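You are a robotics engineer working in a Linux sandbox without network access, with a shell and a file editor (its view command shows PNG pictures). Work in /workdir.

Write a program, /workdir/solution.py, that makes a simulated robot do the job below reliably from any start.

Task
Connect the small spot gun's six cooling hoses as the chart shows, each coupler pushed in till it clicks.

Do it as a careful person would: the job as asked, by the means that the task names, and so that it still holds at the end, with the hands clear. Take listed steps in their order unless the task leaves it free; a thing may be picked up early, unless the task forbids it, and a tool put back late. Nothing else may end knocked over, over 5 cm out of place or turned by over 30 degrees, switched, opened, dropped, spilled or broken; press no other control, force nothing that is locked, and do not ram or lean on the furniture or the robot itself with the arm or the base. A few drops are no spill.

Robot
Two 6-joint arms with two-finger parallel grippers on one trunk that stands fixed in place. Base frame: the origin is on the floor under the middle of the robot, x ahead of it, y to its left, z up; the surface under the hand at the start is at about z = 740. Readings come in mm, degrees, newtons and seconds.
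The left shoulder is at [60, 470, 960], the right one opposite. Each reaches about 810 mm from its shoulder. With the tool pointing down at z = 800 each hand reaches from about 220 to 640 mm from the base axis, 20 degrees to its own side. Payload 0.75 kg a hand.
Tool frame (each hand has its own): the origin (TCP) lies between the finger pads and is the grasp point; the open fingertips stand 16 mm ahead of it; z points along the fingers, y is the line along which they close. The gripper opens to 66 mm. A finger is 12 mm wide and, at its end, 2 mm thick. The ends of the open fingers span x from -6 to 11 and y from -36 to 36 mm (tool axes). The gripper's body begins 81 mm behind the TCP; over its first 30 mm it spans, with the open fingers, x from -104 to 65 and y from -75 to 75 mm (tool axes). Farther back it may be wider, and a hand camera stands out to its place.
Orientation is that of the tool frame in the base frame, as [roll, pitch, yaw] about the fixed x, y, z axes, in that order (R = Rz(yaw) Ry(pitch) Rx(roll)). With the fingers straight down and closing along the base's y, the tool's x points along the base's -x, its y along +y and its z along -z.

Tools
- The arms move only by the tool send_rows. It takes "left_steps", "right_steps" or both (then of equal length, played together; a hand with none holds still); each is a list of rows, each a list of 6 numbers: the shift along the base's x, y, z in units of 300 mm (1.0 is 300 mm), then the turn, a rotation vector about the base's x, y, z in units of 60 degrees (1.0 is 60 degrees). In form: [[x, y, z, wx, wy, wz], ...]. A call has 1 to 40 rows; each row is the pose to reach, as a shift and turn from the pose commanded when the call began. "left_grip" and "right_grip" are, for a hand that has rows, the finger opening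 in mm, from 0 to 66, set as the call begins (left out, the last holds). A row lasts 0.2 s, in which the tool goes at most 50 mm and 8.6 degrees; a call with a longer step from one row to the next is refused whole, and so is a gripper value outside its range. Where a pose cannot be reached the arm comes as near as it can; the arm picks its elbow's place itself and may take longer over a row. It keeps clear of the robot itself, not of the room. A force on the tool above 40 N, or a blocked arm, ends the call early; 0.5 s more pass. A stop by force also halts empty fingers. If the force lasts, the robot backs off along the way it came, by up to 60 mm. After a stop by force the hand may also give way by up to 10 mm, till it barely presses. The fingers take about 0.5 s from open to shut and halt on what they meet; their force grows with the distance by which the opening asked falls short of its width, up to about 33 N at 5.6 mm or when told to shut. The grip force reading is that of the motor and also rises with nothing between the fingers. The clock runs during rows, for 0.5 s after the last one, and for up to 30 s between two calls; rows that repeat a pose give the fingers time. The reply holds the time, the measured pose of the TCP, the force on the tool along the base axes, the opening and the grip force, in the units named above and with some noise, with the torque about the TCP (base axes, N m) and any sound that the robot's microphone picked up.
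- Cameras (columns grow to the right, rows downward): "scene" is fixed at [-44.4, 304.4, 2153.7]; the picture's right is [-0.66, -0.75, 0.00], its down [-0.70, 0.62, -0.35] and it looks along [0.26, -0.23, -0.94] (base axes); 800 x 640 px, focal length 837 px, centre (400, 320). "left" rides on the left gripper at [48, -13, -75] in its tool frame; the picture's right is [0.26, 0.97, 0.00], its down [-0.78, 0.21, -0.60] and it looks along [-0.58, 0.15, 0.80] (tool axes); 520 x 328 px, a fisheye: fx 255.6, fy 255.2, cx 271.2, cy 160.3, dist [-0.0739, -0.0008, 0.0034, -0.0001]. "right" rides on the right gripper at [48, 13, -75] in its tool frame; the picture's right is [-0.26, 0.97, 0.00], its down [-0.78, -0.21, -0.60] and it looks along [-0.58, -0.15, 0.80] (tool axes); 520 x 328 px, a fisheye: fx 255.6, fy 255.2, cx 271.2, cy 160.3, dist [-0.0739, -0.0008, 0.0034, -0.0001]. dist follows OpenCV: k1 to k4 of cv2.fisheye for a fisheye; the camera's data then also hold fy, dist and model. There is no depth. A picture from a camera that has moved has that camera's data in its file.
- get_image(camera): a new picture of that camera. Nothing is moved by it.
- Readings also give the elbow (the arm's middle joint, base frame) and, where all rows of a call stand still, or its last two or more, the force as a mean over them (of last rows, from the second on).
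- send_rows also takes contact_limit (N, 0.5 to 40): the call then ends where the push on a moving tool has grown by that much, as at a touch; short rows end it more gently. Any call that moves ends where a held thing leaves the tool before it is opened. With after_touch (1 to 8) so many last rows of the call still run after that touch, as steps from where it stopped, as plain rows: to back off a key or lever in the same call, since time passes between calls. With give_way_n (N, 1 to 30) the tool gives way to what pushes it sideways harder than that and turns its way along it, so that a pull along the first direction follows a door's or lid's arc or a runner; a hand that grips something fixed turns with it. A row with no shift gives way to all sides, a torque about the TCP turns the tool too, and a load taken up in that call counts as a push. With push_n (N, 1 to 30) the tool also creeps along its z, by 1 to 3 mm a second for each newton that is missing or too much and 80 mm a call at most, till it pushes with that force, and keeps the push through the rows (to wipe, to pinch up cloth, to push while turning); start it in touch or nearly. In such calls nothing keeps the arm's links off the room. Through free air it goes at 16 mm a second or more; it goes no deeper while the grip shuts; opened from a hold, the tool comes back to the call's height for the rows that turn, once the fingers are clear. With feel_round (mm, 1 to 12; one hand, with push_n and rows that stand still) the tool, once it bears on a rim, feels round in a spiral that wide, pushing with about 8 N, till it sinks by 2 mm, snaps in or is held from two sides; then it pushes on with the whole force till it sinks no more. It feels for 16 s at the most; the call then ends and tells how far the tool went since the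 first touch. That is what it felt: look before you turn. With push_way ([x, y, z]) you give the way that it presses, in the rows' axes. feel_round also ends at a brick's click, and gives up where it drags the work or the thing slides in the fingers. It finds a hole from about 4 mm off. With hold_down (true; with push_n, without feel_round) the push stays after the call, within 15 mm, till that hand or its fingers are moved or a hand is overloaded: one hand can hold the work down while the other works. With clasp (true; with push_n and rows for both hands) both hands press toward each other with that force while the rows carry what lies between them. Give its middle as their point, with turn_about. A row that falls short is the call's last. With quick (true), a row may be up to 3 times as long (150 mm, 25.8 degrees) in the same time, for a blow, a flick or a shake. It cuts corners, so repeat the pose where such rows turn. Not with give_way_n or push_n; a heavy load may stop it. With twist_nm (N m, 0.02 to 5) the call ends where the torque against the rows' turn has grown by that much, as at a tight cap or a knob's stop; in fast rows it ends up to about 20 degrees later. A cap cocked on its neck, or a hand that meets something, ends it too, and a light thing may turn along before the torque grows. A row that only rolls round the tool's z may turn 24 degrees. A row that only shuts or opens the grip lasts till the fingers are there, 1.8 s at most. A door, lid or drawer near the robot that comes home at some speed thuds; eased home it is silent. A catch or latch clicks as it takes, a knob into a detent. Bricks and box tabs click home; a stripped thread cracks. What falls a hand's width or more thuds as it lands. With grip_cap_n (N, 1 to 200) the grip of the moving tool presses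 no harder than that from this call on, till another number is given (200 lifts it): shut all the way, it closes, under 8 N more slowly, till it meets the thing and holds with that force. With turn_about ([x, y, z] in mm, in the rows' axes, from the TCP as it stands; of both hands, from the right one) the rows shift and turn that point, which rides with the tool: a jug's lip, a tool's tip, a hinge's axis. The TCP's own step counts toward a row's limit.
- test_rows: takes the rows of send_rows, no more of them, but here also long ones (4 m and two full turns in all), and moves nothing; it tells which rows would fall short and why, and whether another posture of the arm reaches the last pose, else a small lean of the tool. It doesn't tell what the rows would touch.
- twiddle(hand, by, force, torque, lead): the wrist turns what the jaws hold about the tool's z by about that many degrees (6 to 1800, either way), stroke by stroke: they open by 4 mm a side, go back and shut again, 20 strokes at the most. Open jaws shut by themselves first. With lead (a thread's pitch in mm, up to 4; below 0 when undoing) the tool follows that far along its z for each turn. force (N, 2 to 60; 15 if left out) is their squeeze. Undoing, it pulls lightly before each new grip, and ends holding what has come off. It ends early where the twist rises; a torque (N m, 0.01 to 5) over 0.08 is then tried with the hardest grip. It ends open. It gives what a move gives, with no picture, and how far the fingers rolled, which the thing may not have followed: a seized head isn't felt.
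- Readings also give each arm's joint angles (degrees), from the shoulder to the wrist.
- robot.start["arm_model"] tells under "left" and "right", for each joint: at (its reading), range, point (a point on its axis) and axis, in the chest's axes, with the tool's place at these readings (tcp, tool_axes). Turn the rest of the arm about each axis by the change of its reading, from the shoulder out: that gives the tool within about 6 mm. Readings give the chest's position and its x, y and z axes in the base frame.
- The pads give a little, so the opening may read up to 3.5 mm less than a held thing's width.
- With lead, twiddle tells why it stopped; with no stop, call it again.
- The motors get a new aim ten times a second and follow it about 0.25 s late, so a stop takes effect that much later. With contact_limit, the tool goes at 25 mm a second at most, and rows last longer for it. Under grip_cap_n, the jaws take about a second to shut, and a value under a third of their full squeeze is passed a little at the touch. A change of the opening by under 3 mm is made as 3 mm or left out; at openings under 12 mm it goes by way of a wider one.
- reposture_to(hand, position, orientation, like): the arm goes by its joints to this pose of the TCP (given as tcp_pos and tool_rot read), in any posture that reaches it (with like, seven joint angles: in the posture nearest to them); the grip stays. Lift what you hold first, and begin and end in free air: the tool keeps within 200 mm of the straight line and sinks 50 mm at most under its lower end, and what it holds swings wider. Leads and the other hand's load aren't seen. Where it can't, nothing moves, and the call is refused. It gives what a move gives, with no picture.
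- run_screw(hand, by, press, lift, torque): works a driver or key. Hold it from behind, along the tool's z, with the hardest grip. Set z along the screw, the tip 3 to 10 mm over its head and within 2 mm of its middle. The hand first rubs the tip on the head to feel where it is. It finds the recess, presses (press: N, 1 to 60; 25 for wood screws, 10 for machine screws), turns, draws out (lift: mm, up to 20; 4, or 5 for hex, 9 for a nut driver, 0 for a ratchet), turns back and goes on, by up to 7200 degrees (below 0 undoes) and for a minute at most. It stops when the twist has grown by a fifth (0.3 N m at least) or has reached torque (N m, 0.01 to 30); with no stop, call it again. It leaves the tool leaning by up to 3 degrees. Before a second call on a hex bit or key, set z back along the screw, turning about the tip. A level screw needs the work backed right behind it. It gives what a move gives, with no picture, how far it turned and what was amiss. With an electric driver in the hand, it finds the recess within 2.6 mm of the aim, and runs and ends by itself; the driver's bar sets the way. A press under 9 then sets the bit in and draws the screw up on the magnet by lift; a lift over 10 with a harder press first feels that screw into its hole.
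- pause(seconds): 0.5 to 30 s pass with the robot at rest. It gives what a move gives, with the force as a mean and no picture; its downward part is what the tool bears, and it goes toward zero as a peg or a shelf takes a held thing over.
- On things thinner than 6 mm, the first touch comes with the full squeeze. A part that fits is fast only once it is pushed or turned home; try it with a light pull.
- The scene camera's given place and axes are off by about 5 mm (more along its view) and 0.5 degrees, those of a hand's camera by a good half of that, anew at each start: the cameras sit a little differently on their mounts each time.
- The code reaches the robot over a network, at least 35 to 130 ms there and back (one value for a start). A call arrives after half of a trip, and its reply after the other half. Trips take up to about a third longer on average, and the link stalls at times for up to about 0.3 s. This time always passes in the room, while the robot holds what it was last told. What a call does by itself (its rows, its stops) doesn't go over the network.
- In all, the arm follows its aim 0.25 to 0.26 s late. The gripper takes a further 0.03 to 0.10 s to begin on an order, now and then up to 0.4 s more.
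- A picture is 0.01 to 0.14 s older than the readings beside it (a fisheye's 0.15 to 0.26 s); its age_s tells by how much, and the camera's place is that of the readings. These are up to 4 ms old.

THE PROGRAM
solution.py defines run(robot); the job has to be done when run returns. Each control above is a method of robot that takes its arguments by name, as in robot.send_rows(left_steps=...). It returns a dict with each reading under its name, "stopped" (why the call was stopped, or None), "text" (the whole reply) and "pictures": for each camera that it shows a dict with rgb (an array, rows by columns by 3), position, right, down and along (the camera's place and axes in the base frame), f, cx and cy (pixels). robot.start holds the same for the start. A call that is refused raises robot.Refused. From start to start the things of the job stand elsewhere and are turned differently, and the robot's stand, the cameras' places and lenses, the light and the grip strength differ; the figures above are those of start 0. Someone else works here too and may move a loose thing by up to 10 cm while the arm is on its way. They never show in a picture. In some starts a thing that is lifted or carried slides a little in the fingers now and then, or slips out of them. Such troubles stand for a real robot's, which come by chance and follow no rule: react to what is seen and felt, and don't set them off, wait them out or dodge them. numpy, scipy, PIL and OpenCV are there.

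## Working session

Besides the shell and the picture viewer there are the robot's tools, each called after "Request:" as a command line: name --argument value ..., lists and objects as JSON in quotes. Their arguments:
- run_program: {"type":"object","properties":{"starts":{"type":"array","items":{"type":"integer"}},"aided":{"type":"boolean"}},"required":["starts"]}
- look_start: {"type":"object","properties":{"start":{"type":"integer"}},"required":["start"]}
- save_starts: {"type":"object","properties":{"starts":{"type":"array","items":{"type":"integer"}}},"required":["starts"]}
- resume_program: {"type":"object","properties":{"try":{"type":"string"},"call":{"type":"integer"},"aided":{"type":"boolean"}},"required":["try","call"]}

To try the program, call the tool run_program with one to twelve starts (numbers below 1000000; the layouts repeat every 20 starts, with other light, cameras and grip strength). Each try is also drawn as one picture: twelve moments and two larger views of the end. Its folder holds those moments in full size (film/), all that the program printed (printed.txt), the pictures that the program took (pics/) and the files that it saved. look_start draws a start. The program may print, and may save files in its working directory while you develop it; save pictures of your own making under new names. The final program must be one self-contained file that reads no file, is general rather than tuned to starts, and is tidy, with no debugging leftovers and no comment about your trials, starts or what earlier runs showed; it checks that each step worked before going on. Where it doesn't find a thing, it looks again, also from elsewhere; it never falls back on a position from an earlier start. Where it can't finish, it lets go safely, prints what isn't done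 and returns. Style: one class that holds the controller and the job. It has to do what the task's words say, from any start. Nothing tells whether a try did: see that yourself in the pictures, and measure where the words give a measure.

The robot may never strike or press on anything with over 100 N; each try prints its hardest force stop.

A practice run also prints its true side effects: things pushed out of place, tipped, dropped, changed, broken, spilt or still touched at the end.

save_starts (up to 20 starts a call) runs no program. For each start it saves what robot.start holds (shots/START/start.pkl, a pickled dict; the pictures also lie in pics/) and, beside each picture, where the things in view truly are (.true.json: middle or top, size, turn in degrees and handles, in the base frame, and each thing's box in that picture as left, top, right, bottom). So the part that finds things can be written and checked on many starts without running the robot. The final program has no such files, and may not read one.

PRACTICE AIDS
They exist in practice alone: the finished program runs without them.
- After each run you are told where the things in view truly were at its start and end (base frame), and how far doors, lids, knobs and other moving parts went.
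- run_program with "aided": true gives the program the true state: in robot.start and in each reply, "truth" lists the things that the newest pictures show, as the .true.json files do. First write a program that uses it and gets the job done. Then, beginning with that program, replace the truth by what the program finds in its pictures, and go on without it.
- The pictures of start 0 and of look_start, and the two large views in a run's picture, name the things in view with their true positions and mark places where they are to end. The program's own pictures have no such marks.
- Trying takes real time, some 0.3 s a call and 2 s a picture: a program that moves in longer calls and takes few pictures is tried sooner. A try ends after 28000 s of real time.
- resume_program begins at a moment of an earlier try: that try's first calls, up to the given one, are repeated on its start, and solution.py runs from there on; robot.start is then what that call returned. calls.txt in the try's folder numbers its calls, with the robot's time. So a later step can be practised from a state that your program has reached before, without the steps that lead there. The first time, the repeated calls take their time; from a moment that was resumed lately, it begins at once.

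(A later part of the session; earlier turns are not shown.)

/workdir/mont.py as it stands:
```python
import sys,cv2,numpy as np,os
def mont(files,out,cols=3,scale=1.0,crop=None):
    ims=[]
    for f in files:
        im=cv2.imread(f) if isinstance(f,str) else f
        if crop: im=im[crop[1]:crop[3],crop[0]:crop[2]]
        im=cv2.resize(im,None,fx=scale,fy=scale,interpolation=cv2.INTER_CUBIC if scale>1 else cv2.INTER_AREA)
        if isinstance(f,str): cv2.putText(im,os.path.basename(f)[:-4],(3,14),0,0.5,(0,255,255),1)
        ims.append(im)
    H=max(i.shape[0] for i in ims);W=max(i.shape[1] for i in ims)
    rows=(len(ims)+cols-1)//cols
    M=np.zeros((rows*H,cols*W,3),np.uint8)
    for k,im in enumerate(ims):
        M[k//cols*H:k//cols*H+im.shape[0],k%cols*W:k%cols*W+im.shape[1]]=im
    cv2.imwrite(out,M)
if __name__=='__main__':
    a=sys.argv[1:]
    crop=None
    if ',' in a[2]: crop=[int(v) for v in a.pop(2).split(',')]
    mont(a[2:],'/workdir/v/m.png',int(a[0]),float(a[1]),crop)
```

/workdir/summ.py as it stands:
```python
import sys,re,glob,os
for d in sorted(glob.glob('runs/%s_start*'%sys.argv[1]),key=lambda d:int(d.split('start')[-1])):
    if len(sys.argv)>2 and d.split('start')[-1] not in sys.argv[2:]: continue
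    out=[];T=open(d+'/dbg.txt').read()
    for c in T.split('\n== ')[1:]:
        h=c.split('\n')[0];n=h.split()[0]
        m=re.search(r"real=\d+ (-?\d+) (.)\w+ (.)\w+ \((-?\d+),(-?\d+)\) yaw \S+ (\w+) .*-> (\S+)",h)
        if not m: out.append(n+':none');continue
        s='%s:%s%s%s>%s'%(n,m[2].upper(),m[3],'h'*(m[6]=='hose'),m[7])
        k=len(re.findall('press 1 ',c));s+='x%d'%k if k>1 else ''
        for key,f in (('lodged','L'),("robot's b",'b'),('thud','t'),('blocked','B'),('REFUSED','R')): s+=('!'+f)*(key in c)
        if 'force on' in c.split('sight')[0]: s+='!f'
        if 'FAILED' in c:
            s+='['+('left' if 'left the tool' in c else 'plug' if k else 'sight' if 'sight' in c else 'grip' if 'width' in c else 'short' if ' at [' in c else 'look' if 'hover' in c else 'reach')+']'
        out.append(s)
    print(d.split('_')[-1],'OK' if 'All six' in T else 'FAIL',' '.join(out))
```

Request:
run_program --starts '[12,13,14,15,16,17,18,19,5,10]'

```text
start 12: the program ran to its end; ended at 961 s after 584 calls; force stops 28, the hardest at 40 N; side effects: none; picture: runs/023_start12/film.png
truly, at the start (base frame, mm): blue cooling hose middle [214.0, -92.0, 745.0]; blue hose coupler middle [213.0, 158.0, 748.0], turned 0.0 degrees; blue hose coupler middle [214.0, -342.0, 748.0], turned 0.0 degrees; blue cooling hose middle [272.0, 83.0, 745.0]; blue hose coupler middle [260.0, 333.0, 748.0], turned 3.0 degrees; blue hose coupler middle [284.0, -167.0, 748.0], turned 3.0 degrees; blue cooling hose middle [333.0, -113.0, 745.0]; blue hose coupler middle [306.0, 135.0, 748.0], turned 6.0 degrees; blue hose coupler middle [359.0, -362.0, 748.0], turned 6.0 degrees; red cooling hose middle [422.0, 187.0, 748.0]; red hose coupler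 middle [378.0, 433.0, 748.0], turned 13.0 degrees; red hose coupler middle [441.0, -61.0, 748.0], turned -2.0 degrees; red cooling hose middle [417.0, 15.0, 745.0]; red hose coupler middle [433.0, 264.0, 748.0], turned 7.0 degrees; red hose coupler middle [405.0, -234.0, 748.0], turned 0.0 degrees; red cooling hose middle [462.0, 106.0, 745.0]
truly, at the end (base frame, mm): blue cooling hose middle [346.0, 222.0, 777.0]; blue hose coupler middle [472.0, 306.0, 802.0], turned -89.0 degrees; blue hose coupler middle [472.0, 139.0, 802.0], turned -89.0 degrees; blue cooling hose middle [361.0, -84.0, 793.0]; blue hose coupler middle [472.0, 68.0, 802.0], turned -89.0 degrees; blue hose coupler middle [471.0, -235.0, 802.0], turned -135.0 degrees; blue cooling hose middle [348.0, -1.0, 784.0]; blue hose coupler middle [472.0, 104.0, 802.0], turned -76.0 degrees; blue hose coupler middle [472.0, -105.0, 802.0], turned -91.0 degrees; red cooling hose middle [365.0, 118.0, 779.0]; red hose coupler middle [472.0, 269.0, 802.0], turned 76.0 degrees; red hose coupler middle [472.0, 31.0, 802.0], turned -89.0 degrees; red cooling hose middle [350.0, -53.0, 773.0]; red hose coupler middle [472.0, -4.0, 802.0], turned -93.0 degrees; red hose coupler middle [472.0, -141.0, 802.0], turned -91.0 degrees; red cooling hose middle [370.0, -115.0, 785.0]
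All six hoses are connected.

start 13: the program ran to its end; ended at 1066 s after 653 calls; force stops 27, the hardest at 40 N; side effects: none; picture: runs/023_start13/film.png
truly, at the start (base frame, mm): blue cooling hose middle [267.0, 95.0, 747.0]; blue hose coupler middle [272.0, 344.0, 748.0], turned -5.0 degrees; blue hose coupler middle [302.0, -151.0, 749.0], turned -75.0 degrees; blue cooling hose middle [297.0, -6.0, 745.0]; blue hose coupler middle [307.0, 242.0, 748.0], turned 1.0 degrees; blue hose coupler middle [266.0, -253.0, 748.0], turned -5.0 degrees; blue cooling hose middle [359.0, -25.0, 745.0]; blue hose coupler middle [348.0, 225.0, 748.0], turned 3.0 degrees; blue hose coupler middle [370.0, -275.0, 748.0], turned 3.0 degrees; red cooling hose middle [495.0, 194.0, 745.0]; red hose coupler middle [465.0, 442.0, 748.0], turned 8.0 degrees; red hose coupler middle [526.0, -54.0, 748.0], turned -177.0 degrees; red cooling hose middle [512.0, -88.0, 746.0]; red hose coupler middle [488.0, 151.0, 749.0], turned -1.0 degrees; red hose coupler middle [435.0, -317.0, 748.0], turned 140.0 degrees; red cooling hose middle [458.0, 149.0, 748.0]
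truly, at the end (base frame, mm): blue cooling hose middle [399.0, -1.0, 778.0]; blue hose coupler middle [522.0, 104.0, 802.0], turned -40.0 degrees; blue hose coupler middle [520.0, -105.0, 802.0], turned -180.0 degrees; blue cooling hose middle [398.0, 223.0, 773.0]; blue hose coupler middle [522.0, 306.0, 802.0], turned -7.0 degrees; blue hose coupler middle [522.0, 140.0, 802.0], turned -92.0 degrees; blue cooling hose middle [412.0, -84.0, 788.0]; blue hose coupler middle [522.0, 68.0, 802.0], turned -89.0 degrees; blue hose coupler middle [522.0, -235.0, 802.0], turned -92.0 degrees; red cooling hose middle [406.0, 151.0, 772.0]; red hose coupler middle [522.0, 270.0, 802.0], turned 88.0 degrees; red hose coupler middle [522.0, 32.0, 802.0], turned 91.0 degrees; red cooling hose middle [402.0, -154.0, 778.0]; red hose coupler middle [522.0, -40.0, 802.0], turned -87.0 degrees; red hose coupler middle [522.0, -271.0, 802.0], turned -91.0 degrees; red cooling hose middle [397.0, -76.0, 773.0]
All six hoses are connected.

start 14: the program ran to its end; ended at 2012 s after 1151 calls; force stops 46, the hardest at 52 N; side effects: none; picture: runs/023_start14/film.png
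truly, at the start (base frame, mm): blue cooling hose middle [261.0, -72.0, 746.0]; blue hose coupler middle [217.0, 171.0, 749.0], turned -71.0 degrees; blue hose coupler middle [246.0, -319.0, 748.0], turned -12.0 degrees; blue cooling hose middle [219.0, 23.0, 745.0]; blue hose coupler middle [236.0, 272.0, 748.0], turned -3.0 degrees; blue hose coupler middle [210.0, -225.0, 748.0], turned -1.0 degrees; blue cooling hose middle [302.0, -53.0, 745.0]; blue hose coupler middle [293.0, 197.0, 748.0], turned 9.0 degrees; blue hose coupler middle [302.0, -303.0, 748.0], turned 3.0 degrees; red cooling hose middle [426.0, 120.0, 745.0]; red hose coupler middle [422.0, 370.0, 748.0], turned 4.0 degrees; red hose coupler middle [430.0, -130.0, 748.0], turned 1.0 degrees; red cooling hose middle [369.0, -5.0, 745.0]; red hose coupler middle [377.0, 245.0, 748.0], turned 6.0 degrees; red hose coupler middle [361.0, -255.0, 748.0], turned -1.0 degrees; red cooling hose middle [418.0, 34.0, 749.0]
truly, at the end (base frame, mm): blue cooling hose middle [373.0, -111.0, 787.0]; blue hose coupler middle [472.0, 18.0, 802.0], turned 91.0 degrees; blue hose coupler middle [472.0, -285.0, 802.0], turned -93.0 degrees; blue cooling hose middle [349.0, 158.0, 790.0]; blue hose coupler middle [472.0, 256.0, 802.0], turned -87.0 degrees; blue hose coupler middle [471.0, 89.0, 802.0], turned -89.0 degrees; blue cooling hose middle [358.0, -18.0, 779.0]; blue hose coupler middle [472.0, 54.0, 802.0], turned -90.0 degrees; blue hose coupler middle [472.0, -155.0, 802.0], turned -94.0 degrees; red cooling hose middle [355.0, -198.0, 776.0]; red hose coupler middle [472.0, -90.0, 801.0], turned -9.0 degrees; red hose coupler middle [472.0, -321.0, 802.0], turned 93.0 degrees; red cooling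 hose middle [346.0, -127.0, 771.0]; red hose coupler middle [472.0, -54.0, 802.0], turned -89.0 degrees; red hose coupler middle [472.0, -191.0, 802.0], turned -103.0 degrees; red cooling hose middle [371.0, 82.0, 777.0]
All six hoses are connected.

start 15: the program ran to its end; ended at 1047 s after 601 calls; force stops 20, the hardest at 40 N; side effects: gh blue hose a on the floor; gh blue hose b on the floor; picture: runs/023_start15/film.png
truly, at the start (base frame, mm): blue cooling hose middle [224.0, -99.0, 745.0]; blue hose coupler middle [212.0, 151.0, 748.0], turned 3.0 degrees; blue hose coupler middle [235.0, -348.0, 748.0], turned 3.0 degrees; blue cooling hose middle [267.0, 35.0, 745.0]; blue hose coupler middle [278.0, 285.0, 748.0], turned -3.0 degrees; blue hose coupler middle [256.0, -215.0, 748.0], turned -3.0 degrees; blue cooling hose middle [324.0, -60.0, 745.0]; blue hose coupler middle [310.0, 189.0, 748.0], turned 3.0 degrees; blue hose coupler middle [338.0, -310.0, 748.0], turned 3.0 degrees; red cooling hose middle [361.0, 137.0, 745.0]; red hose coupler middle [381.0, 386.0, 748.0], turned -4.0 degrees; red hose coupler middle [340.0, -112.0, 748.0], turned -4.0 degrees; red cooling hose middle [463.0, -135.0, 746.0]; red hose coupler middle [450.0, 115.0, 748.0], turned 2.0 degrees; red hose coupler middle [466.0, -385.0, 748.0], turned -178.0 degrees; red cooling hose middle [433.0, 79.0, 745.0]
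truly, at the end (base frame, mm): blue cooling hose middle [273.0, 379.0, 5.0]; blue hose coupler middle [154.0, 184.0, 9.0], turned 127.0 degrees; blue cooling hose middle [361.0, -133.0, 791.0]; blue hose coupler middle [472.0, 18.0, 802.0], turned -88.0 degrees; blue hose coupler middle [471.0, -285.0, 802.0], turned -83.0 degrees; blue cooling hose middle [349.0, -50.0, 781.0]; blue hose coupler middle [472.0, 54.0, 802.0], turned -79.0 degrees; blue hose coupler middle [472.0, -155.0, 802.0], turned -90.0 degrees; red cooling hose middle [362.0, 80.0, 772.0]; red hose coupler middle [472.0, 220.0, 802.0], turned -70.0 degrees; red hose coupler middle [471.0, -18.0, 802.0], turned -86.0 degrees; red cooling hose middle [384.0, -152.0, 790.0]; red hose coupler middle [472.0, -90.0, 802.0], turned -91.0 degrees; red hose coupler middle [472.0, -320.0, 802.0], turned -92.0 degrees; red cooling hose middle [350.0, -103.0, 772.0]; red hose coupler middle [471.0, -54.0, 802.0], turned -85.0 degrees
cycle limit

start 16: the program ran to its end; ended at 861 s after 558 calls; force stops 20, the hardest at 40 N; side effects: none; picture: runs/023_start16/film.png
truly, at the start (base frame, mm): blue cooling hose middle [255.0, -139.0, 745.0]; blue hose coupler middle [277.0, 110.0, 748.0], turned -5.0 degrees; blue hose coupler middle [248.0, -389.0, 748.0], turned 3.0 degrees; blue cooling hose middle [237.0, -56.0, 746.0]; blue hose coupler middle [261.0, 192.0, 748.0], turned 176.0 degrees; blue hose coupler middle [222.0, -306.0, 749.0], turned -5.0 degrees; blue cooling hose middle [298.0, 6.0, 745.0]; blue hose coupler middle [304.0, 256.0, 748.0], turned -1.0 degrees; blue hose coupler middle [292.0, -244.0, 748.0], turned -1.0 degrees; red cooling hose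 middle [342.0, 73.0, 745.0]; red hose coupler middle [346.0, 323.0, 748.0], turned 0.0 degrees; red hose coupler middle [339.0, -177.0, 748.0], turned 0.0 degrees; red cooling hose middle [419.0, -99.0, 745.0]; red hose coupler middle [367.0, 145.0, 748.0], turned 15.0 degrees; red hose coupler middle [460.0, -346.0, 748.0], turned 8.0 degrees; red cooling hose middle [424.0, -43.0, 748.0]
truly, at the end (base frame, mm): blue cooling hose middle [361.0, -133.0, 790.0]; blue hose coupler middle [472.0, 18.0, 802.0], turned -87.0 degrees; blue hose coupler middle [472.0, -285.0, 802.0], turned -92.0 degrees; blue cooling hose middle [346.0, 173.0, 775.0]; blue hose coupler middle [470.0, 256.0, 802.0], turned -84.0 degrees; blue hose coupler middle [472.0, 90.0, 802.0], turned -90.0 degrees; blue cooling hose middle [349.0, -49.0, 777.0]; blue hose coupler middle [472.0, 54.0, 802.0], turned -92.0 degrees; blue hose coupler middle [471.0, -155.0, 802.0], turned -90.0 degrees; red cooling hose middle [347.0, -112.0, 774.0]; red hose coupler middle [472.0, -54.0, 802.0], turned -90.0 degrees; red hose coupler middle [472.0, -191.0, 802.0], turned -91.0 degrees; red cooling hose middle [361.0, -182.0, 776.0]; red hose coupler middle [472.0, -90.0, 802.0], turned -86.0 degrees; red hose coupler middle [472.0, -321.0, 802.0], turned 91.0 degrees; red cooling hose middle [380.0, 53.0, 784.0]
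All six hoses are connected.

start 17: the program ran to its end; ended at 1323 s after 790 calls; force stops 29, the hardest at 41 N; side effects: none; picture: runs/023_start17/film.png
truly, at the start (base frame, mm): blue cooling hose middle [228.0, 10.0, 745.0]; blue hose coupler middle [221.0, 260.0, 748.0], turned 2.0 degrees; blue hose coupler middle [236.0, -240.0, 748.0], turned 2.0 degrees; blue cooling hose middle [265.0, 73.0, 745.0]; blue hose coupler middle [260.0, 323.0, 748.0], turned 1.0 degrees; blue hose coupler middle [270.0, -177.0, 748.0], turned 1.0 degrees; blue cooling hose middle [305.0, -71.0, 745.0]; blue hose coupler middle [314.0, 179.0, 748.0], turned -2.0 degrees; blue hose coupler middle [296.0, -321.0, 748.0], turned -2.0 degrees; red cooling hose middle [462.0, 125.0, 745.0]; red hose coupler middle [438.0, 373.0, 748.0], turned 3.0 degrees; red hose coupler middle [482.0, -125.0, 748.0], turned 5.0 degrees; red cooling hose middle [439.0, -161.0, 745.0]; red hose coupler middle [451.0, 89.0, 748.0], turned 65.0 degrees; red hose coupler middle [427.0, -411.0, 748.0], turned -2.0 degrees; red cooling hose middle [432.0, 12.0, 749.0]
truly, at the end (base frame, mm): blue cooling hose middle [346.0, 170.0, 777.0]; blue hose coupler middle [471.0, 256.0, 802.0], turned -90.0 degrees; blue hose coupler middle [472.0, 90.0, 802.0], turned -90.0 degrees; blue cooling hose middle [359.0, -74.0, 774.0]; blue hose coupler middle [472.0, 54.0, 802.0], turned -88.0 degrees; blue hose coupler middle [472.0, -155.0, 801.0], turned -159.0 degrees; blue cooling hose middle [362.0, -135.0, 789.0]; blue hose coupler middle [472.0, 18.0, 802.0], turned -89.0 degrees; blue hose coupler middle [472.0, -285.0, 802.0], turned -93.0 degrees; red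 cooling hose middle [377.0, 58.0, 783.0]; red hose coupler middle [472.0, 219.0, 802.0], turned 90.0 degrees; red hose coupler middle [472.0, -19.0, 802.0], turned 93.0 degrees; red cooling hose middle [365.0, -177.0, 771.0]; red hose coupler middle [472.0, -90.0, 802.0], turned -90.0 degrees; red hose coupler middle [472.0, -321.0, 802.0], turned -135.0 degrees; red cooling hose middle [349.0, -117.0, 779.0]
All six hoses are connected.

start 18: the program ran to its end; ended at 1100 s after 718 calls; force stops 31, the hardest at 51 N; side effects: none; picture: runs/023_start18/film.png
truly, at the start (base frame, mm): blue cooling hose middle [216.0, -39.0, 745.0]; blue hose coupler middle [216.0, 211.0, 748.0], turned 0.0 degrees; blue hose coupler middle [217.0, -289.0, 748.0], turned 0.0 degrees; blue cooling hose middle [279.0, 58.0, 745.0]; blue hose coupler middle [295.0, 308.0, 748.0], turned -4.0 degrees; blue hose coupler middle [264.0, -191.0, 748.0], turned -4.0 degrees; blue cooling hose middle [311.0, -95.0, 745.0]; blue hose coupler middle [318.0, 155.0, 748.0], turned -2.0 degrees; blue hose coupler middle [304.0, -345.0, 748.0], turned -1.0 degrees; red cooling hose middle [408.0, 142.0, 745.0]; red hose coupler middle [461.0, 385.0, 748.0], turned -7.0 degrees; red hose coupler middle [354.0, -102.0, 748.0], turned -6.0 degrees; red cooling hose middle [457.0, -97.0, 745.0]; red hose coupler middle [455.0, 153.0, 748.0], turned 8.0 degrees; red hose coupler middle [459.0, -347.0, 748.0], turned 2.0 degrees; red cooling hose middle [445.0, 51.0, 753.0]
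truly, at the end (base frame, mm): blue cooling hose middle [346.0, 169.0, 778.0]; blue hose coupler middle [471.0, 256.0, 802.0], turned -90.0 degrees; blue hose coupler middle [472.0, 90.0, 802.0], turned -90.0 degrees; blue cooling hose middle [348.0, -50.0, 785.0]; blue hose coupler middle [472.0, 54.0, 802.0], turned -88.0 degrees; blue hose coupler middle [472.0, -155.0, 802.0], turned -90.0 degrees; blue cooling hose middle [363.0, -138.0, 784.0]; blue hose coupler middle [472.0, 18.0, 802.0], turned -85.0 degrees; blue hose coupler middle [472.0, -285.0, 802.0], turned -92.0 degrees; red cooling hose middle [354.0, -104.0, 770.0]; red hose coupler middle [472.0, -54.0, 802.0], turned -91.0 degrees; red hose coupler middle [472.0, -191.0, 802.0], turned -103.0 degrees; red cooling hose middle [389.0, -163.0, 779.0]; red hose coupler middle [472.0, -90.0, 803.0], turned -86.0 degrees; red hose coupler middle [472.0, -320.0, 802.0], turned 90.0 degrees; red cooling hose middle [374.0, 63.0, 777.0]
All six hoses are connected.

start 19: the program ran to its end; ended at 1871 s after 942 calls; force stops 27, the hardest at 56 N; side effects: none; picture: runs/023_start19/film.png
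truly, at the start (base frame, mm): blue cooling hose middle [269.0, 30.0, 745.0]; blue hose coupler middle [266.0, 280.0, 748.0], turned 1.0 degrees; blue hose coupler middle [272.0, -220.0, 748.0], turned 1.0 degrees; blue cooling hose middle [340.0, 97.0, 745.0]; blue hose coupler middle [354.0, 347.0, 748.0], turned 0.0 degrees; blue hose coupler middle [330.0, -152.0, 748.0], turned 0.0 degrees; blue cooling hose middle [387.0, -137.0, 748.0]; blue hose coupler middle [350.0, 110.0, 748.0], turned 3.0 degrees; blue hose coupler middle [435.0, -382.0, 748.0], turned 19.0 degrees; red cooling hose middle [386.0, 44.0, 745.0]; red hose coupler middle [391.0, 293.0, 748.0], turned -2.0 degrees; red hose coupler middle [378.0, -206.0, 748.0], turned 4.0 degrees; red cooling hose middle [438.0, 11.0, 745.0]; red hose coupler middle [431.0, 261.0, 748.0], turned 4.0 degrees; red hose coupler middle [445.0, -238.0, 748.0], turned 5.0 degrees; red cooling hose middle [477.0, 103.0, 745.0]
truly, at the end (base frame, mm): blue cooling hose middle [403.0, 198.0, 778.0]; blue hose coupler middle [522.0, 306.0, 802.0], turned -80.0 degrees; blue hose coupler middle [522.0, 140.0, 802.0], turned -91.0 degrees; blue cooling hose middle [399.0, 10.0, 781.0]; blue hose coupler middle [521.0, 104.0, 802.0], turned -90.0 degrees; blue hose coupler middle [521.0, -105.0, 802.0], turned -85.0 degrees; blue cooling hose middle [414.0, -85.0, 780.0]; blue hose coupler middle [522.0, 68.0, 802.0], turned -87.0 degrees; blue hose coupler middle [522.0, -235.0, 802.0], turned -179.0 degrees; red cooling hose middle [258.0, -45.0, 33.0]; red hose coupler middle [160.0, 38.0, 54.0], turned -167.0 degrees; red cooling hose middle [419.0, -121.0, 771.0]; red hose coupler middle [521.0, -40.0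, 802.0], turned -87.0 degrees; red hose coupler middle [522.0, -271.0, 802.0], turned -171.0 degrees; red cooling hose middle [424.0, 105.0, 780.0]; red hose coupler middle [521.0, 269.0, 802.0], turned 90.0 degrees
cycle limit

start 5: the program ran to its end; ended at 938 s after 590 calls; force stops 30, the hardest at 40 N; side effects: none; picture: runs/023_start5/film.png
truly, at the start (base frame, mm): blue cooling hose middle [310.0, -26.0, 749.0]; blue hose coupler middle [389.0, 205.0, 749.0], turned 154.0 degrees; blue hose coupler middle [296.0, -273.0, 748.0], turned 0.0 degrees; blue cooling hose middle [297.0, 171.0, 745.0]; blue hose coupler middle [272.0, 420.0, 748.0], turned 1.0 degrees; blue hose coupler middle [323.0, -77.0, 748.0], turned 3.0 degrees; blue cooling hose middle [351.0, -13.0, 745.0]; blue hose coupler middle [357.0, 237.0, 748.0], turned 6.0 degrees; blue hose coupler middle [347.0, -263.0, 748.0], turned 1.0 degrees; red cooling hose middle [406.0, 184.0, 745.0]; red hose coupler middle [420.0, 434.0, 748.0], turned -2.0 degrees; red hose coupler middle [392.0, -65.0, 748.0], turned -3.0 degrees; red cooling hose middle [471.0, -109.0, 745.0]; red hose coupler middle [486.0, 140.0, 748.0], turned 15.0 degrees; red hose coupler middle [427.0, -355.0, 748.0], turned -12.0 degrees; red cooling hose middle [436.0, -113.0, 747.0]
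truly, at the end (base frame, mm): blue cooling hose middle [400.0, 8.0, 778.0]; blue hose coupler middle [522.0, 104.0, 802.0], turned 89.0 degrees; blue hose coupler middle [522.0, -105.0, 802.0], turned 88.0 degrees; blue cooling hose middle [398.0, 222.0, 775.0]; blue hose coupler middle [522.0, 306.0, 802.0], turned -91.0 degrees; blue hose coupler middle [522.0, 140.0, 802.0], turned -89.0 degrees; blue cooling hose middle [412.0, -85.0, 786.0]; blue hose coupler middle [522.0, 68.0, 802.0], turned -89.0 degrees; blue hose coupler middle [522.0, -235.0, 802.0], turned -93.0 degrees; red cooling hose middle [407.0, 145.0, 829.0]; red hose coupler middle [522.0, 270.0, 802.0], turned -123.0 degrees; red hose coupler middle [521.0, 32.0, 803.0], turned -86.0 degrees; red cooling hose middle [402.0, -149.0, 776.0]; red hose coupler middle [520.0, -40.0, 801.0], turned -87.0 degrees; red hose coupler middle [522.0, -271.0, 802.0], turned 161.0 degrees; red cooling hose middle [399.0, -84.0, 773.0]
All six hoses are connected.

start 10: the program ran to its end; ended at 1544 s after 950 calls; force stops 29, the hardest at 53 N; side effects: none; picture: runs/023_start10/film.png
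truly, at the start (base frame, mm): blue cooling hose middle [250.0, -7.0, 745.0]; blue hose coupler middle [246.0, 243.0, 748.0], turned 1.0 degrees; blue hose coupler middle [254.0, -257.0, 748.0], turned 1.0 degrees; blue cooling hose middle [281.0, 139.0, 745.0]; blue hose coupler middle [305.0, 388.0, 748.0], turned -8.0 degrees; blue hose coupler middle [266.0, -110.0, 748.0], turned -6.0 degrees; blue cooling hose middle [403.0, -49.0, 751.0]; blue hose coupler middle [478.0, 186.0, 749.0], turned 160.0 degrees; blue hose coupler middle [393.0, -294.0, 748.0], turned 8.0 degrees; red cooling hose middle [370.0, 208.0, 745.0]; red hose coupler middle [366.0, 458.0, 748.0], turned -1.0 degrees; red hose coupler middle [405.0, -38.0, 748.0], turned 18.0 degrees; red cooling hose middle [477.0, -25.0, 745.0]; red hose coupler middle [453.0, 224.0, 748.0], turned 17.0 degrees; red hose coupler middle [500.0, -274.0, 748.0], turned 10.0 degrees; red cooling hose middle [435.0, 210.0, 745.0]
truly, at the end (base frame, mm): blue cooling hose middle [351.0, 68.0, 788.0]; blue hose coupler middle [472.0, 154.0, 802.0], turned -78.0 degrees; blue hose coupler middle [472.0, -55.0, 802.0], turned -90.0 degrees; blue cooling hose middle [348.0, 273.0, 772.0]; blue hose coupler middle [472.0, 356.0, 802.0], turned -79.0 degrees; blue hose coupler middle [472.0, 190.0, 802.0], turned -91.0 degrees; blue cooling hose middle [367.0, -41.0, 780.0]; blue hose coupler middle [472.0, 118.0, 801.0], turned 89.0 degrees; blue hose coupler middle [471.0, -185.0, 802.0], turned 89.0 degrees; red cooling hose middle [347.0, -22.0, 773.0]; red hose coupler middle [472.0, 46.0, 802.0], turned -88.0 degrees; red hose coupler middle [472.0, -91.0, 801.0], turned -87.0 degrees; red cooling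 hose middle [426.0, -42.0, 795.0]; red hose coupler middle [472.0, 9.0, 802.0], turned -91.0 degrees; red hose coupler middle [472.0, -221.0, 802.0], turned -94.0 degrees; red cooling hose middle [356.0, 204.0, 772.0]
All six hoses are connected.
```

```bash
cd /workdir && python3 summ.py 023 | sed 's/\( [0-9]*:none\)\{3,\}/ none.../' | cut -c1-900; grep -h -A22 "^== .* [0-9A-F]~" runs/023_start12/dbg.txt | cut -c1-200 | head -70
```

```text
start5 OK 1:Lr>5 2:Rr>D 3:Rr>F 4:Lr>6 5:Lb>2 6:Rb>C 7:Lb>3 8:Rb>E 9:Lb>A[left] 10:Lb>1 11:Lb>A 12:Lr>B 13:Lrh>~ 14:Lr>4 15:Rb>E~!L 16:Rb>E 17:Rb>C~!L!t 18:Rb>C 19:Lb>3~!L 20:Lb>3
start10 OK 1:Rr>~ 2:Rb>E 3:Rbh>~ 4:Lb>3 5:Rr>F 6:Rrh>~ 7:Rrh>~[look] 8:Rr>~ 9:Rr>~ 10:Rr>6 11:Lr>~ 12:Lr>B 13:Lrh>~ 14:Lr>4[look] 15:Lrh>~ 16:Lr>4 17:Rr>D!L[plug] 18:Rr>D 19:Lrh>~ 20:Lr>5 21:Lb>2x2 22:Rb>C 23:Lb>A 24:Lb>1 25:Rr>6~!L 26:Rr>6[sight] 27:Lr>6 28:Lr>4~!L 29:Lr>4x7[plug] 30:Lr>4 31:Lr>5~!L 32:Lr>5
start12 OK 1:Rr>F 2:Lr>6[short] 3:Rrh>~ 4:Rr>6[left] 5:Lr>6 6:Lr>B 7:Rr>4 8:Rr>D 9:Lrh>~ 10:Lr>5 11:Lb>2 12:Rb>C 13:Rb>E 14:Lb>3 15:Lb>A 16:Lb>1 17:Lb>A~!L[sight] 18:Rr>D~!L 19:Rr>D 20:Rr>D~!L 21:Rr>D
start13 OK 1:Rr>F 2:Lr>6[short] 3:Rrh>~[grip] 4:Rrh>~ 5:Rr>6 6:Rr>D 7:Lr>5[short] 8:Lrh>~ 9:Lr>5 10:Lr>B 11:Lrh>~ 12:Lr>4 13:Lb>2 14:Rb>C 15:Lb>A 16:Lb>1 17:Rb>E 18:Lb>3 19:Rb>E~!L 20:Rb>E 21:Rr>F~!L 22:Rr>F 23:Lb>3~!L 24:Lb>3x2
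start14 OK 1:Rr>4x3 2:Lr>B 3:Rr>F 4:Rr>6 5:Lb>2x2 6:Rb>C 7:Rr>D 8:Lr>5 9:Rb>E 10:Lb>3[short] 11:Rbh>~ 12:Lb>3 13:Lb>A 14:Lb>1!b[short] 15:Lbh>~!f 16:Lb>1x3!L!b 17:Rr>5~!L 18:Rr>5[short] 19:Rr>5 20:Rr>4~!L 21:Rr>4[look] 22:Lrh>~[look] 23:Lrh>~!f[left] 24:Lrh>~[grip] 25:Rr>4[look] 26:Rrh>~!f 27:Lb>2[grip] 28:Lb>2 29:Rr>4[look] 30:Lrh>~ 31:Lrh>~ 32:Lrh>~ 33:Lrh>~ 34:Lrh>~[grip] 35:Lrh>~ 36:Lr>B~!L 37:Lr>~ 38:Lr>B 39:Lrh>~ 40:Rr>4[grip] 41:Rrh>~ 42:Lrh>~ 43:Rrh>~ 44:Rr>4 45:Rb>3~!L!t 46:Rbh>~[grip] 47:Lb>3[left] 48:Rb>3[look] 49:Rbh>~[grip] 50:Lbh>~ 51:Rb>3 52:Rr>D~!L[reach]
start15 FAIL 1:Rr>F 2:Rr>6[sight] 3:Rrh>~ 4:Rr>6 5:Rr>D 6:Lr>5 7:Lr>B 8:Rr>4[left] 9:Lr>4!f[short] 10:Lrh>~ 11:Lrh>~ 12:Rr>4x2 13:Lb>2 14:Rb>C 15:Rb>E 16:Lb>3 17:Lb>A 18:Lb>1 19:Lb>1~!L 20:Lbh>~[grip] 21:Lb>A~!L!t none...
start16 OK 1:Lr>B 2:Rr>4 3:Rr>F 4:Rr>6 5:Rb>C 6:Lb>2 7:Rr>D 8:Lr>5 9:Lb>3 10:Rb>E 11:Lb>A 12:Lb>1 13:Rr>D~!L!t 14:Rr>D 15:Rb>C~!L!t 16:Rb>C 17:Lb>2~!L 18:Lb>2
start17 OK 1:Lr>B 2:Lrh>~ 3:Lr>4 4:Rr>F 5:Rr>6 6:Rb>C 7:Lb>2x3 8:Lb>3 9:Rb>E 10:Rr>D[short] 11:Rrh>~ 12:Rr>~ 13:Rr>Dx2!L 14:Lrh>~[grip] 15:Lr>~ 16:Lrh>~[look] 17:Rrh>~ 18:Rr>D~!L 19:Rr>D 20:Rr>5 21:Lb>A[left] 22:Lb>A 23:Lb>1 24:Rb>3~!L 25:Rb>3 26:Lb>A~!L 27:Lb>A 28:Rr>D~!L 29:Rr>D
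start18 OK 1:Lr>B 2:Rr>4 3:Rr>F 4:Rr>6 5:Rr>D[short] 6:Rr>D!f[short] 7:Lb>3 8:Rb>E 9:Rr>D 10:Rrh>~[grip] 11:Lrh>~ 12:Lr>5!f[sight] 13:Lr>5 14:Rb>C 15:Lb>2x2 16:Lb>A 17:Lb>1x5 18:Rb>C~!L 19:Rb>C 20:Rr>6~!L 21:Rr>6 22:Lb>A~!L 23:Lb>A
start19 FAIL 1:Lr>B 2:Rr>4 3:Rr>F 4:Lr>6 5:Rb>E 6:Lb>3[short] 7:Rbh>~[grip] 8:Lb>3 9:Rb>C 10:Lb>2 11:Lb>A 12:Lb>1 13:Lrh>~ 14:Lr>5 15:Rr>~ 16:Rr>D 17:Rb>C~!L 18:Rb>C 19:Rb>C~!L 20:Rb>C 21:Rr>5~!L!t 22:Lrh>~ 23:Lr>~ 24:Lrh>~ 25:Rrh>~!f 26:Rrh>~[look] 27:Rrh>~[grip] 28:Rr>D~!L!t none... 37:Lrh>~[look] 38:Lrh>~[grip] 39:Lrh>~[look] 40:Lrh>~[look] 41:Lrh>~[look] 42:Lrh>~!f 43:Lrh>~[look] 44:Lrh>~!f 45:Lrh>~[look] 46:Lrh>~[grip] 47:Lrh>~[grip] 48:Lrh>~!f 49:Rr>D[look] 50:Rr>D[look] 51:Lrh>~ 52:Lrh>~[grip] 53:Lrh>~[look] 54:Rrh>~[look] 55:Rrh>~!f 56:Rr>D[look] 57:Rrh>~[look] 58:Lrh>~[grip] 59:Rrh>~[look] 60:Lrh>~[grip] 61:Rrh>~
== 17 t=760 real=1246 -478 left blue (467,312) yaw 0 end tilt 20 lean 0 -> A~ (292,-124) yaw -50
  seat [ 0.7  2.3 -0.6] [0.4 0.1 0.4] 56
  lodged [ 3.1 -0.5  0.6] 0.7
   at [ 0.7  0.4 -6.8] [-5.7, 1.7, 3.7]
   at [-0.8 -0.6 -1.9] [-8.5, 3.0, 4.1]
   at [ 0.7 -0.2  0.2] [-7.8, 4.3, 3.2]
  width 15.6 28.1
  sight: slip [-0.6 -0.3  0.5] [ 0.  -1.9  0.3] 0.42 socket [ 2.  -8.1  0.5] [-0.1 -0.  -0.2] 18 tip [13.7 -0.5  2.1]
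  FAILED
  blue [-100, 1, 13, 25] [['E', '3', 7], ['2', 'C', 8], ['A', '1', 8]]
  red [-57, -19, -19, -1] [['B', '4', 17], ['F', '6', 23], ['D', '5', 24]]
  COMPLETE
    option -500 [467.   2.] 21 right red (467,-136) yaw 0 end tilt 20 lean 0 -> D~ (332,-274) yaw -50
== 18 t=783 real=1275 -479 right red (467,-136) yaw 0 end tilt 20 lean 0 -> D~ (332,-274) yaw -50
  seat [ 0.6  0.1 -0.4] [-0.2  0.4 -0.3] 57
  lodged [ 4.5 -0.2 -1.7] 0.73
   at [ 2.2 -0.7 -5.2] [-4.6, -3.8, 3.7]
   at [-1.8  0.6 -2.6] [-10.8, -10.3, 3.2]
   at [-0.2  0.5  0.1] [-12.7, -11.7, 2.6]
  width 15.6 27.8
  sight: slip [-0.8 -0.9  0.3] [-0.  -1.   0.9] 0.64 socket [ 3.8 -8.8 -1.9] [ 0.1 -0.2  0.2] 54 tip [15.7  0.2  0.7]
   pull 13 [14.1 -0.8  0.8] [10.7, -3.6, -14.3] 15.6 
   !! 800.5 right ['heard: pop']
   pull 30 [-16.7   8.3  -8.4] [4.1, 3.2, 0.9] 15.6 
  blue [-98, 4, 13, 25] [['2', 'C', 7], ['A', '1', 8], ['E', '3', 8]]
  red [-42, -12, -6, -4] [['B', '4', 18], ['F', '6', 25], ['5', ((330, -290), 0.79), 22]]
    option -100 [ 330. -290.] 1 right red (330,-290) yaw -88 end tilt 20 lean 0 -> D 0
== 19 t=818 real=1358 -99 right red (330,-290) yaw -88 end tilt 20 lean 0 -> D 0
  hover: reg [  3.9 -18.3  -3. ] 0.82 fit [  4.  -12.1  -2.7] [ 0.  10.   4.4] clear 0.71
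  near: fit [ 2.8 -6.4 -1.2] [ 0.  10.4  4.4] 0.74
   at [-0.5 -2.1 -6.5] [-8.3, -5.9, 6.2]
   at [-0.4 -0.3 -1.9] [-8.8, -6.3, 5.1]
   at [ 0.8  2.2 -0.8] [-4.0, -2.6, 5.4]
  width 15.6 27.8
  sight: slip [ 0.4 -0.7  2.1] [-0.   2.7  0.6] 0.6 socket [ 3.1 -9.  -1.8] [-0.   0.1 -0.3] 62 tip [-23.1  -2.3   9.8]
  sight: slip [ 0.4 -0.7  2.4] [0.  2.7 0.7] 0.57 socket [ 3.2 -8.3 -1.2] [0.1 0.  0. ] 77 tip [-13.6  -0.8  -1.3]
--
== 20 t=874 real=1478 -478 right red (467,-136) yaw 0 end tilt 20 lean 0 -> D~ (332,-274) yaw -50
  seat [ 0.4 -0.3 -0.2] [-0.2 -0.   0. ] 61
  lodged [ 4.5  0.  -1.6] 0.74
   at [-1.6 -1.1 -6.8] [-8.6, -7.9, 2.9]
   at [ 1.4  0.2 -2. ] [-10.3, -10.2, 3.9]
   at [-0.5  0.4  0.9] [-11.2, -10.2, 3.6]
  width 15.6 27.2
  sight: slip [-1.7 -0.3  1.4] [-0.  -0.7  1.2] 0.58 socket [ 3.9 -8.4 -1.9] [ 0.1 -0.1  0.2] 53 tip [15.3  0.3  0.7]
   pull 13 [14.4 -0.4  0.4] [15.9, 0.9, -10.1] 15.6 
   !! 891.5 right ['heard: pop']
   pull 30 [-17.2   9.5  -8.9] [5.2, 5.9, 0.5] 15.6 
  blue [-98, 4, 15, 44] [['2', 'C', 8], ['A', '1', 8], ['E', '3', 9]]
  red [-43, -8, -6, 10] [['B', '4', 18], ['F', '6', 25], ['5', ((328, -286), 0.78), 22]]
    option -100 [ 328. -286.] 0 right red (328,-286) yaw -88 end tilt 20 lean 0 -> D 0
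== 21 t=909 real=1550 -100 right red (328,-286) yaw -88 end tilt 20 lean 0 -> D 0
  hover: reg [  2.3 -18.3  -2.1] 0.84 fit [ 4.  -7.6  1.2] [ 0.7 15.5  3.6] clear 0.9
  near: fit [ 2.3 -5.1  0.5] [ 0.8 13.8  3.8] 0.89
   at [-0.5  0.  -7.5] [-1.7, -1.9, 4.7]
   at [-0.2 -0.9 -0.9] [-2.0, -2.5, 5.7]
   at [-0.4 -0.6  0.2] [-4.7, -3.4, 6.2]
  width 15.6 27.8
  sight: slip [-0.3 -0.6  1.4] [-0.   0.5  0.2] 0.64 socket [ 3.9 -9.  -1.8] [ 0.1  0.2 -0. ] 60 tip [-26.1  -0.7  14.6]
  sight: slip [-0.3 -0.6  1.8] [0.  0.2 0.3] 0.61 socket [ 3.5 -8.7 -1.2] [ 0.  -0.  -0.2] 72 tip [-13.9   0.3  -0.5]
```

```bash
cd /workdir && python3 mont.py 2 1 runs/023_start15/top{19,20,21,22}.jpg runs/023_start19/top{21,22,23,24,25,26,28,29}.jpg; awk '/^== 19 /,/^== 23 /' runs/023_start15/dbg.txt | cut -c1-200 | grep -v "   at "
```

```text
== 19 t=825 real=1432 -472 left blue (466,87) yaw 0 end tilt 20 lean 0 -> 1~ (289,356) yaw 50
  seat [ 2.1 -1.2  2.9] [-0.  -0.1  0.6] 100
  lodged [2.8 0.2 0.7] 0.74
  width 15.5 33.3
  sight: slip [ 0.2 -0.2  0.3] [ 0.  -1.  -0.4] 0.52 socket [-1.4 -5.  -0.1] [ 0.  -0.   0.6] 101 tip [14.5  0.   0.8]
   pull 13 [11.3 -0.6  1.1] [13.4, -1.9, -6.2] 15.5 
   !! 842.7 left ['heard: pop']
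   pull 30 [-24.6 -13.2 -10.3] [7.7, -9.7, -2.1] 15.5 
  blue [-17, 82, 89, 116] [['E', '3', 19], ['2', 'C', 22], ['A', ((-10, 155), 0.0), 40]]
  red [-50, -17, -12, -12] [['B', '4', 17], ['D', '5', 24], ['F', '6', 27]]
    option -100 plug_plans none
    option -80 [-10. 155.] 113 left blue (232,214) yaw -164 hose tilt 20 lean 0 -> ~ (332,417) yaw -80
    option 30 [-10. 155.] 12 left blue (465,253) yaw 0 end tilt 20 lean 0 -> A~ (369,327) yaw 24
== 20 t=861 real=1499 33 left blue (232,214) yaw -164 hose tilt 20 lean 0 -> ~ (332,417) yaw -80
  hover: reg [ 0.8 -8.6 -3.1] 0.8 fit [ 1.2 -9.8 -2.9] [-0.   0.   0.3] clear 0.39
  near: fit [ 0.4 -7.  -3.6] [-0.   0.1 -4.5] 0.36
  width 3.5 17.0
  FAILED
  blue [-24, 76, 86, 115] [['E', '3', 18], ['2', 'C', 22], ['A', ((-13, 168), 0.0), 40]]
  red [-51, -18, -13, -12] [['B', '4', 16], ['D', '5', 25], ['F', '6', 27]]
    option -100 plug_plans none
    option -80 [-13. 168.] 124 left blue (207,209) yaw -166 hose tilt 20 lean -12 -> ~ (364,310) yaw -122
    option 18 [-13. 168.] 12 left blue (465,253) yaw 0 end tilt 20 lean 0 -> A~ (369,357) yaw 26
== 21 t=895 real=1547 30 left blue (465,253) yaw 0 end tilt 20 lean 0 -> A~ (369,357) yaw 26
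  seat [4.4 2.2 2.2] [ 0.2 -0.6  0.8] 75
  lodged [ 2.8 -0.  -0.4] 0.74
  width 15.6 33.1
  sight: slip [-1.1 -0.4 -0.2] [-0.  -1.8  0.4] 0.46 socket [ 2.3 -3.2  1.4] [ 0.1 -0.   0.5] 45 tip [14.4 -0.3  1.5]
   pull 13 [11.1  0.1  1.8] [15.5, -2.3, -14.0] 15.5 
   !! 912.0 left ['heard: pop']
   pull 30 [-17.4   2.3 -12.5] [6.5, -3.2, -0.1] 15.5 
   !! 921.9 left ['heard: thud']
   !! 923.3 left ['heard: thud']
  blue [-7, 32, 34, 69] [['E', '3', 20], ['2', 'C', 24]]
  red [-50, -17, -12, -11] [['B', '4', 17], ['D', '5', 24], ['F', '6', 27]]
== 22 t=928 real=1589 none
  blue [-7, 33, 34, 69] [['E', '3', 20], ['2', 'C', 24]]
  red [-50, -16, -11, -11] [['B', '4', 16], ['D', '5', 25], ['F', '6', 27]]
== 23 t=928 real=1595 none
```

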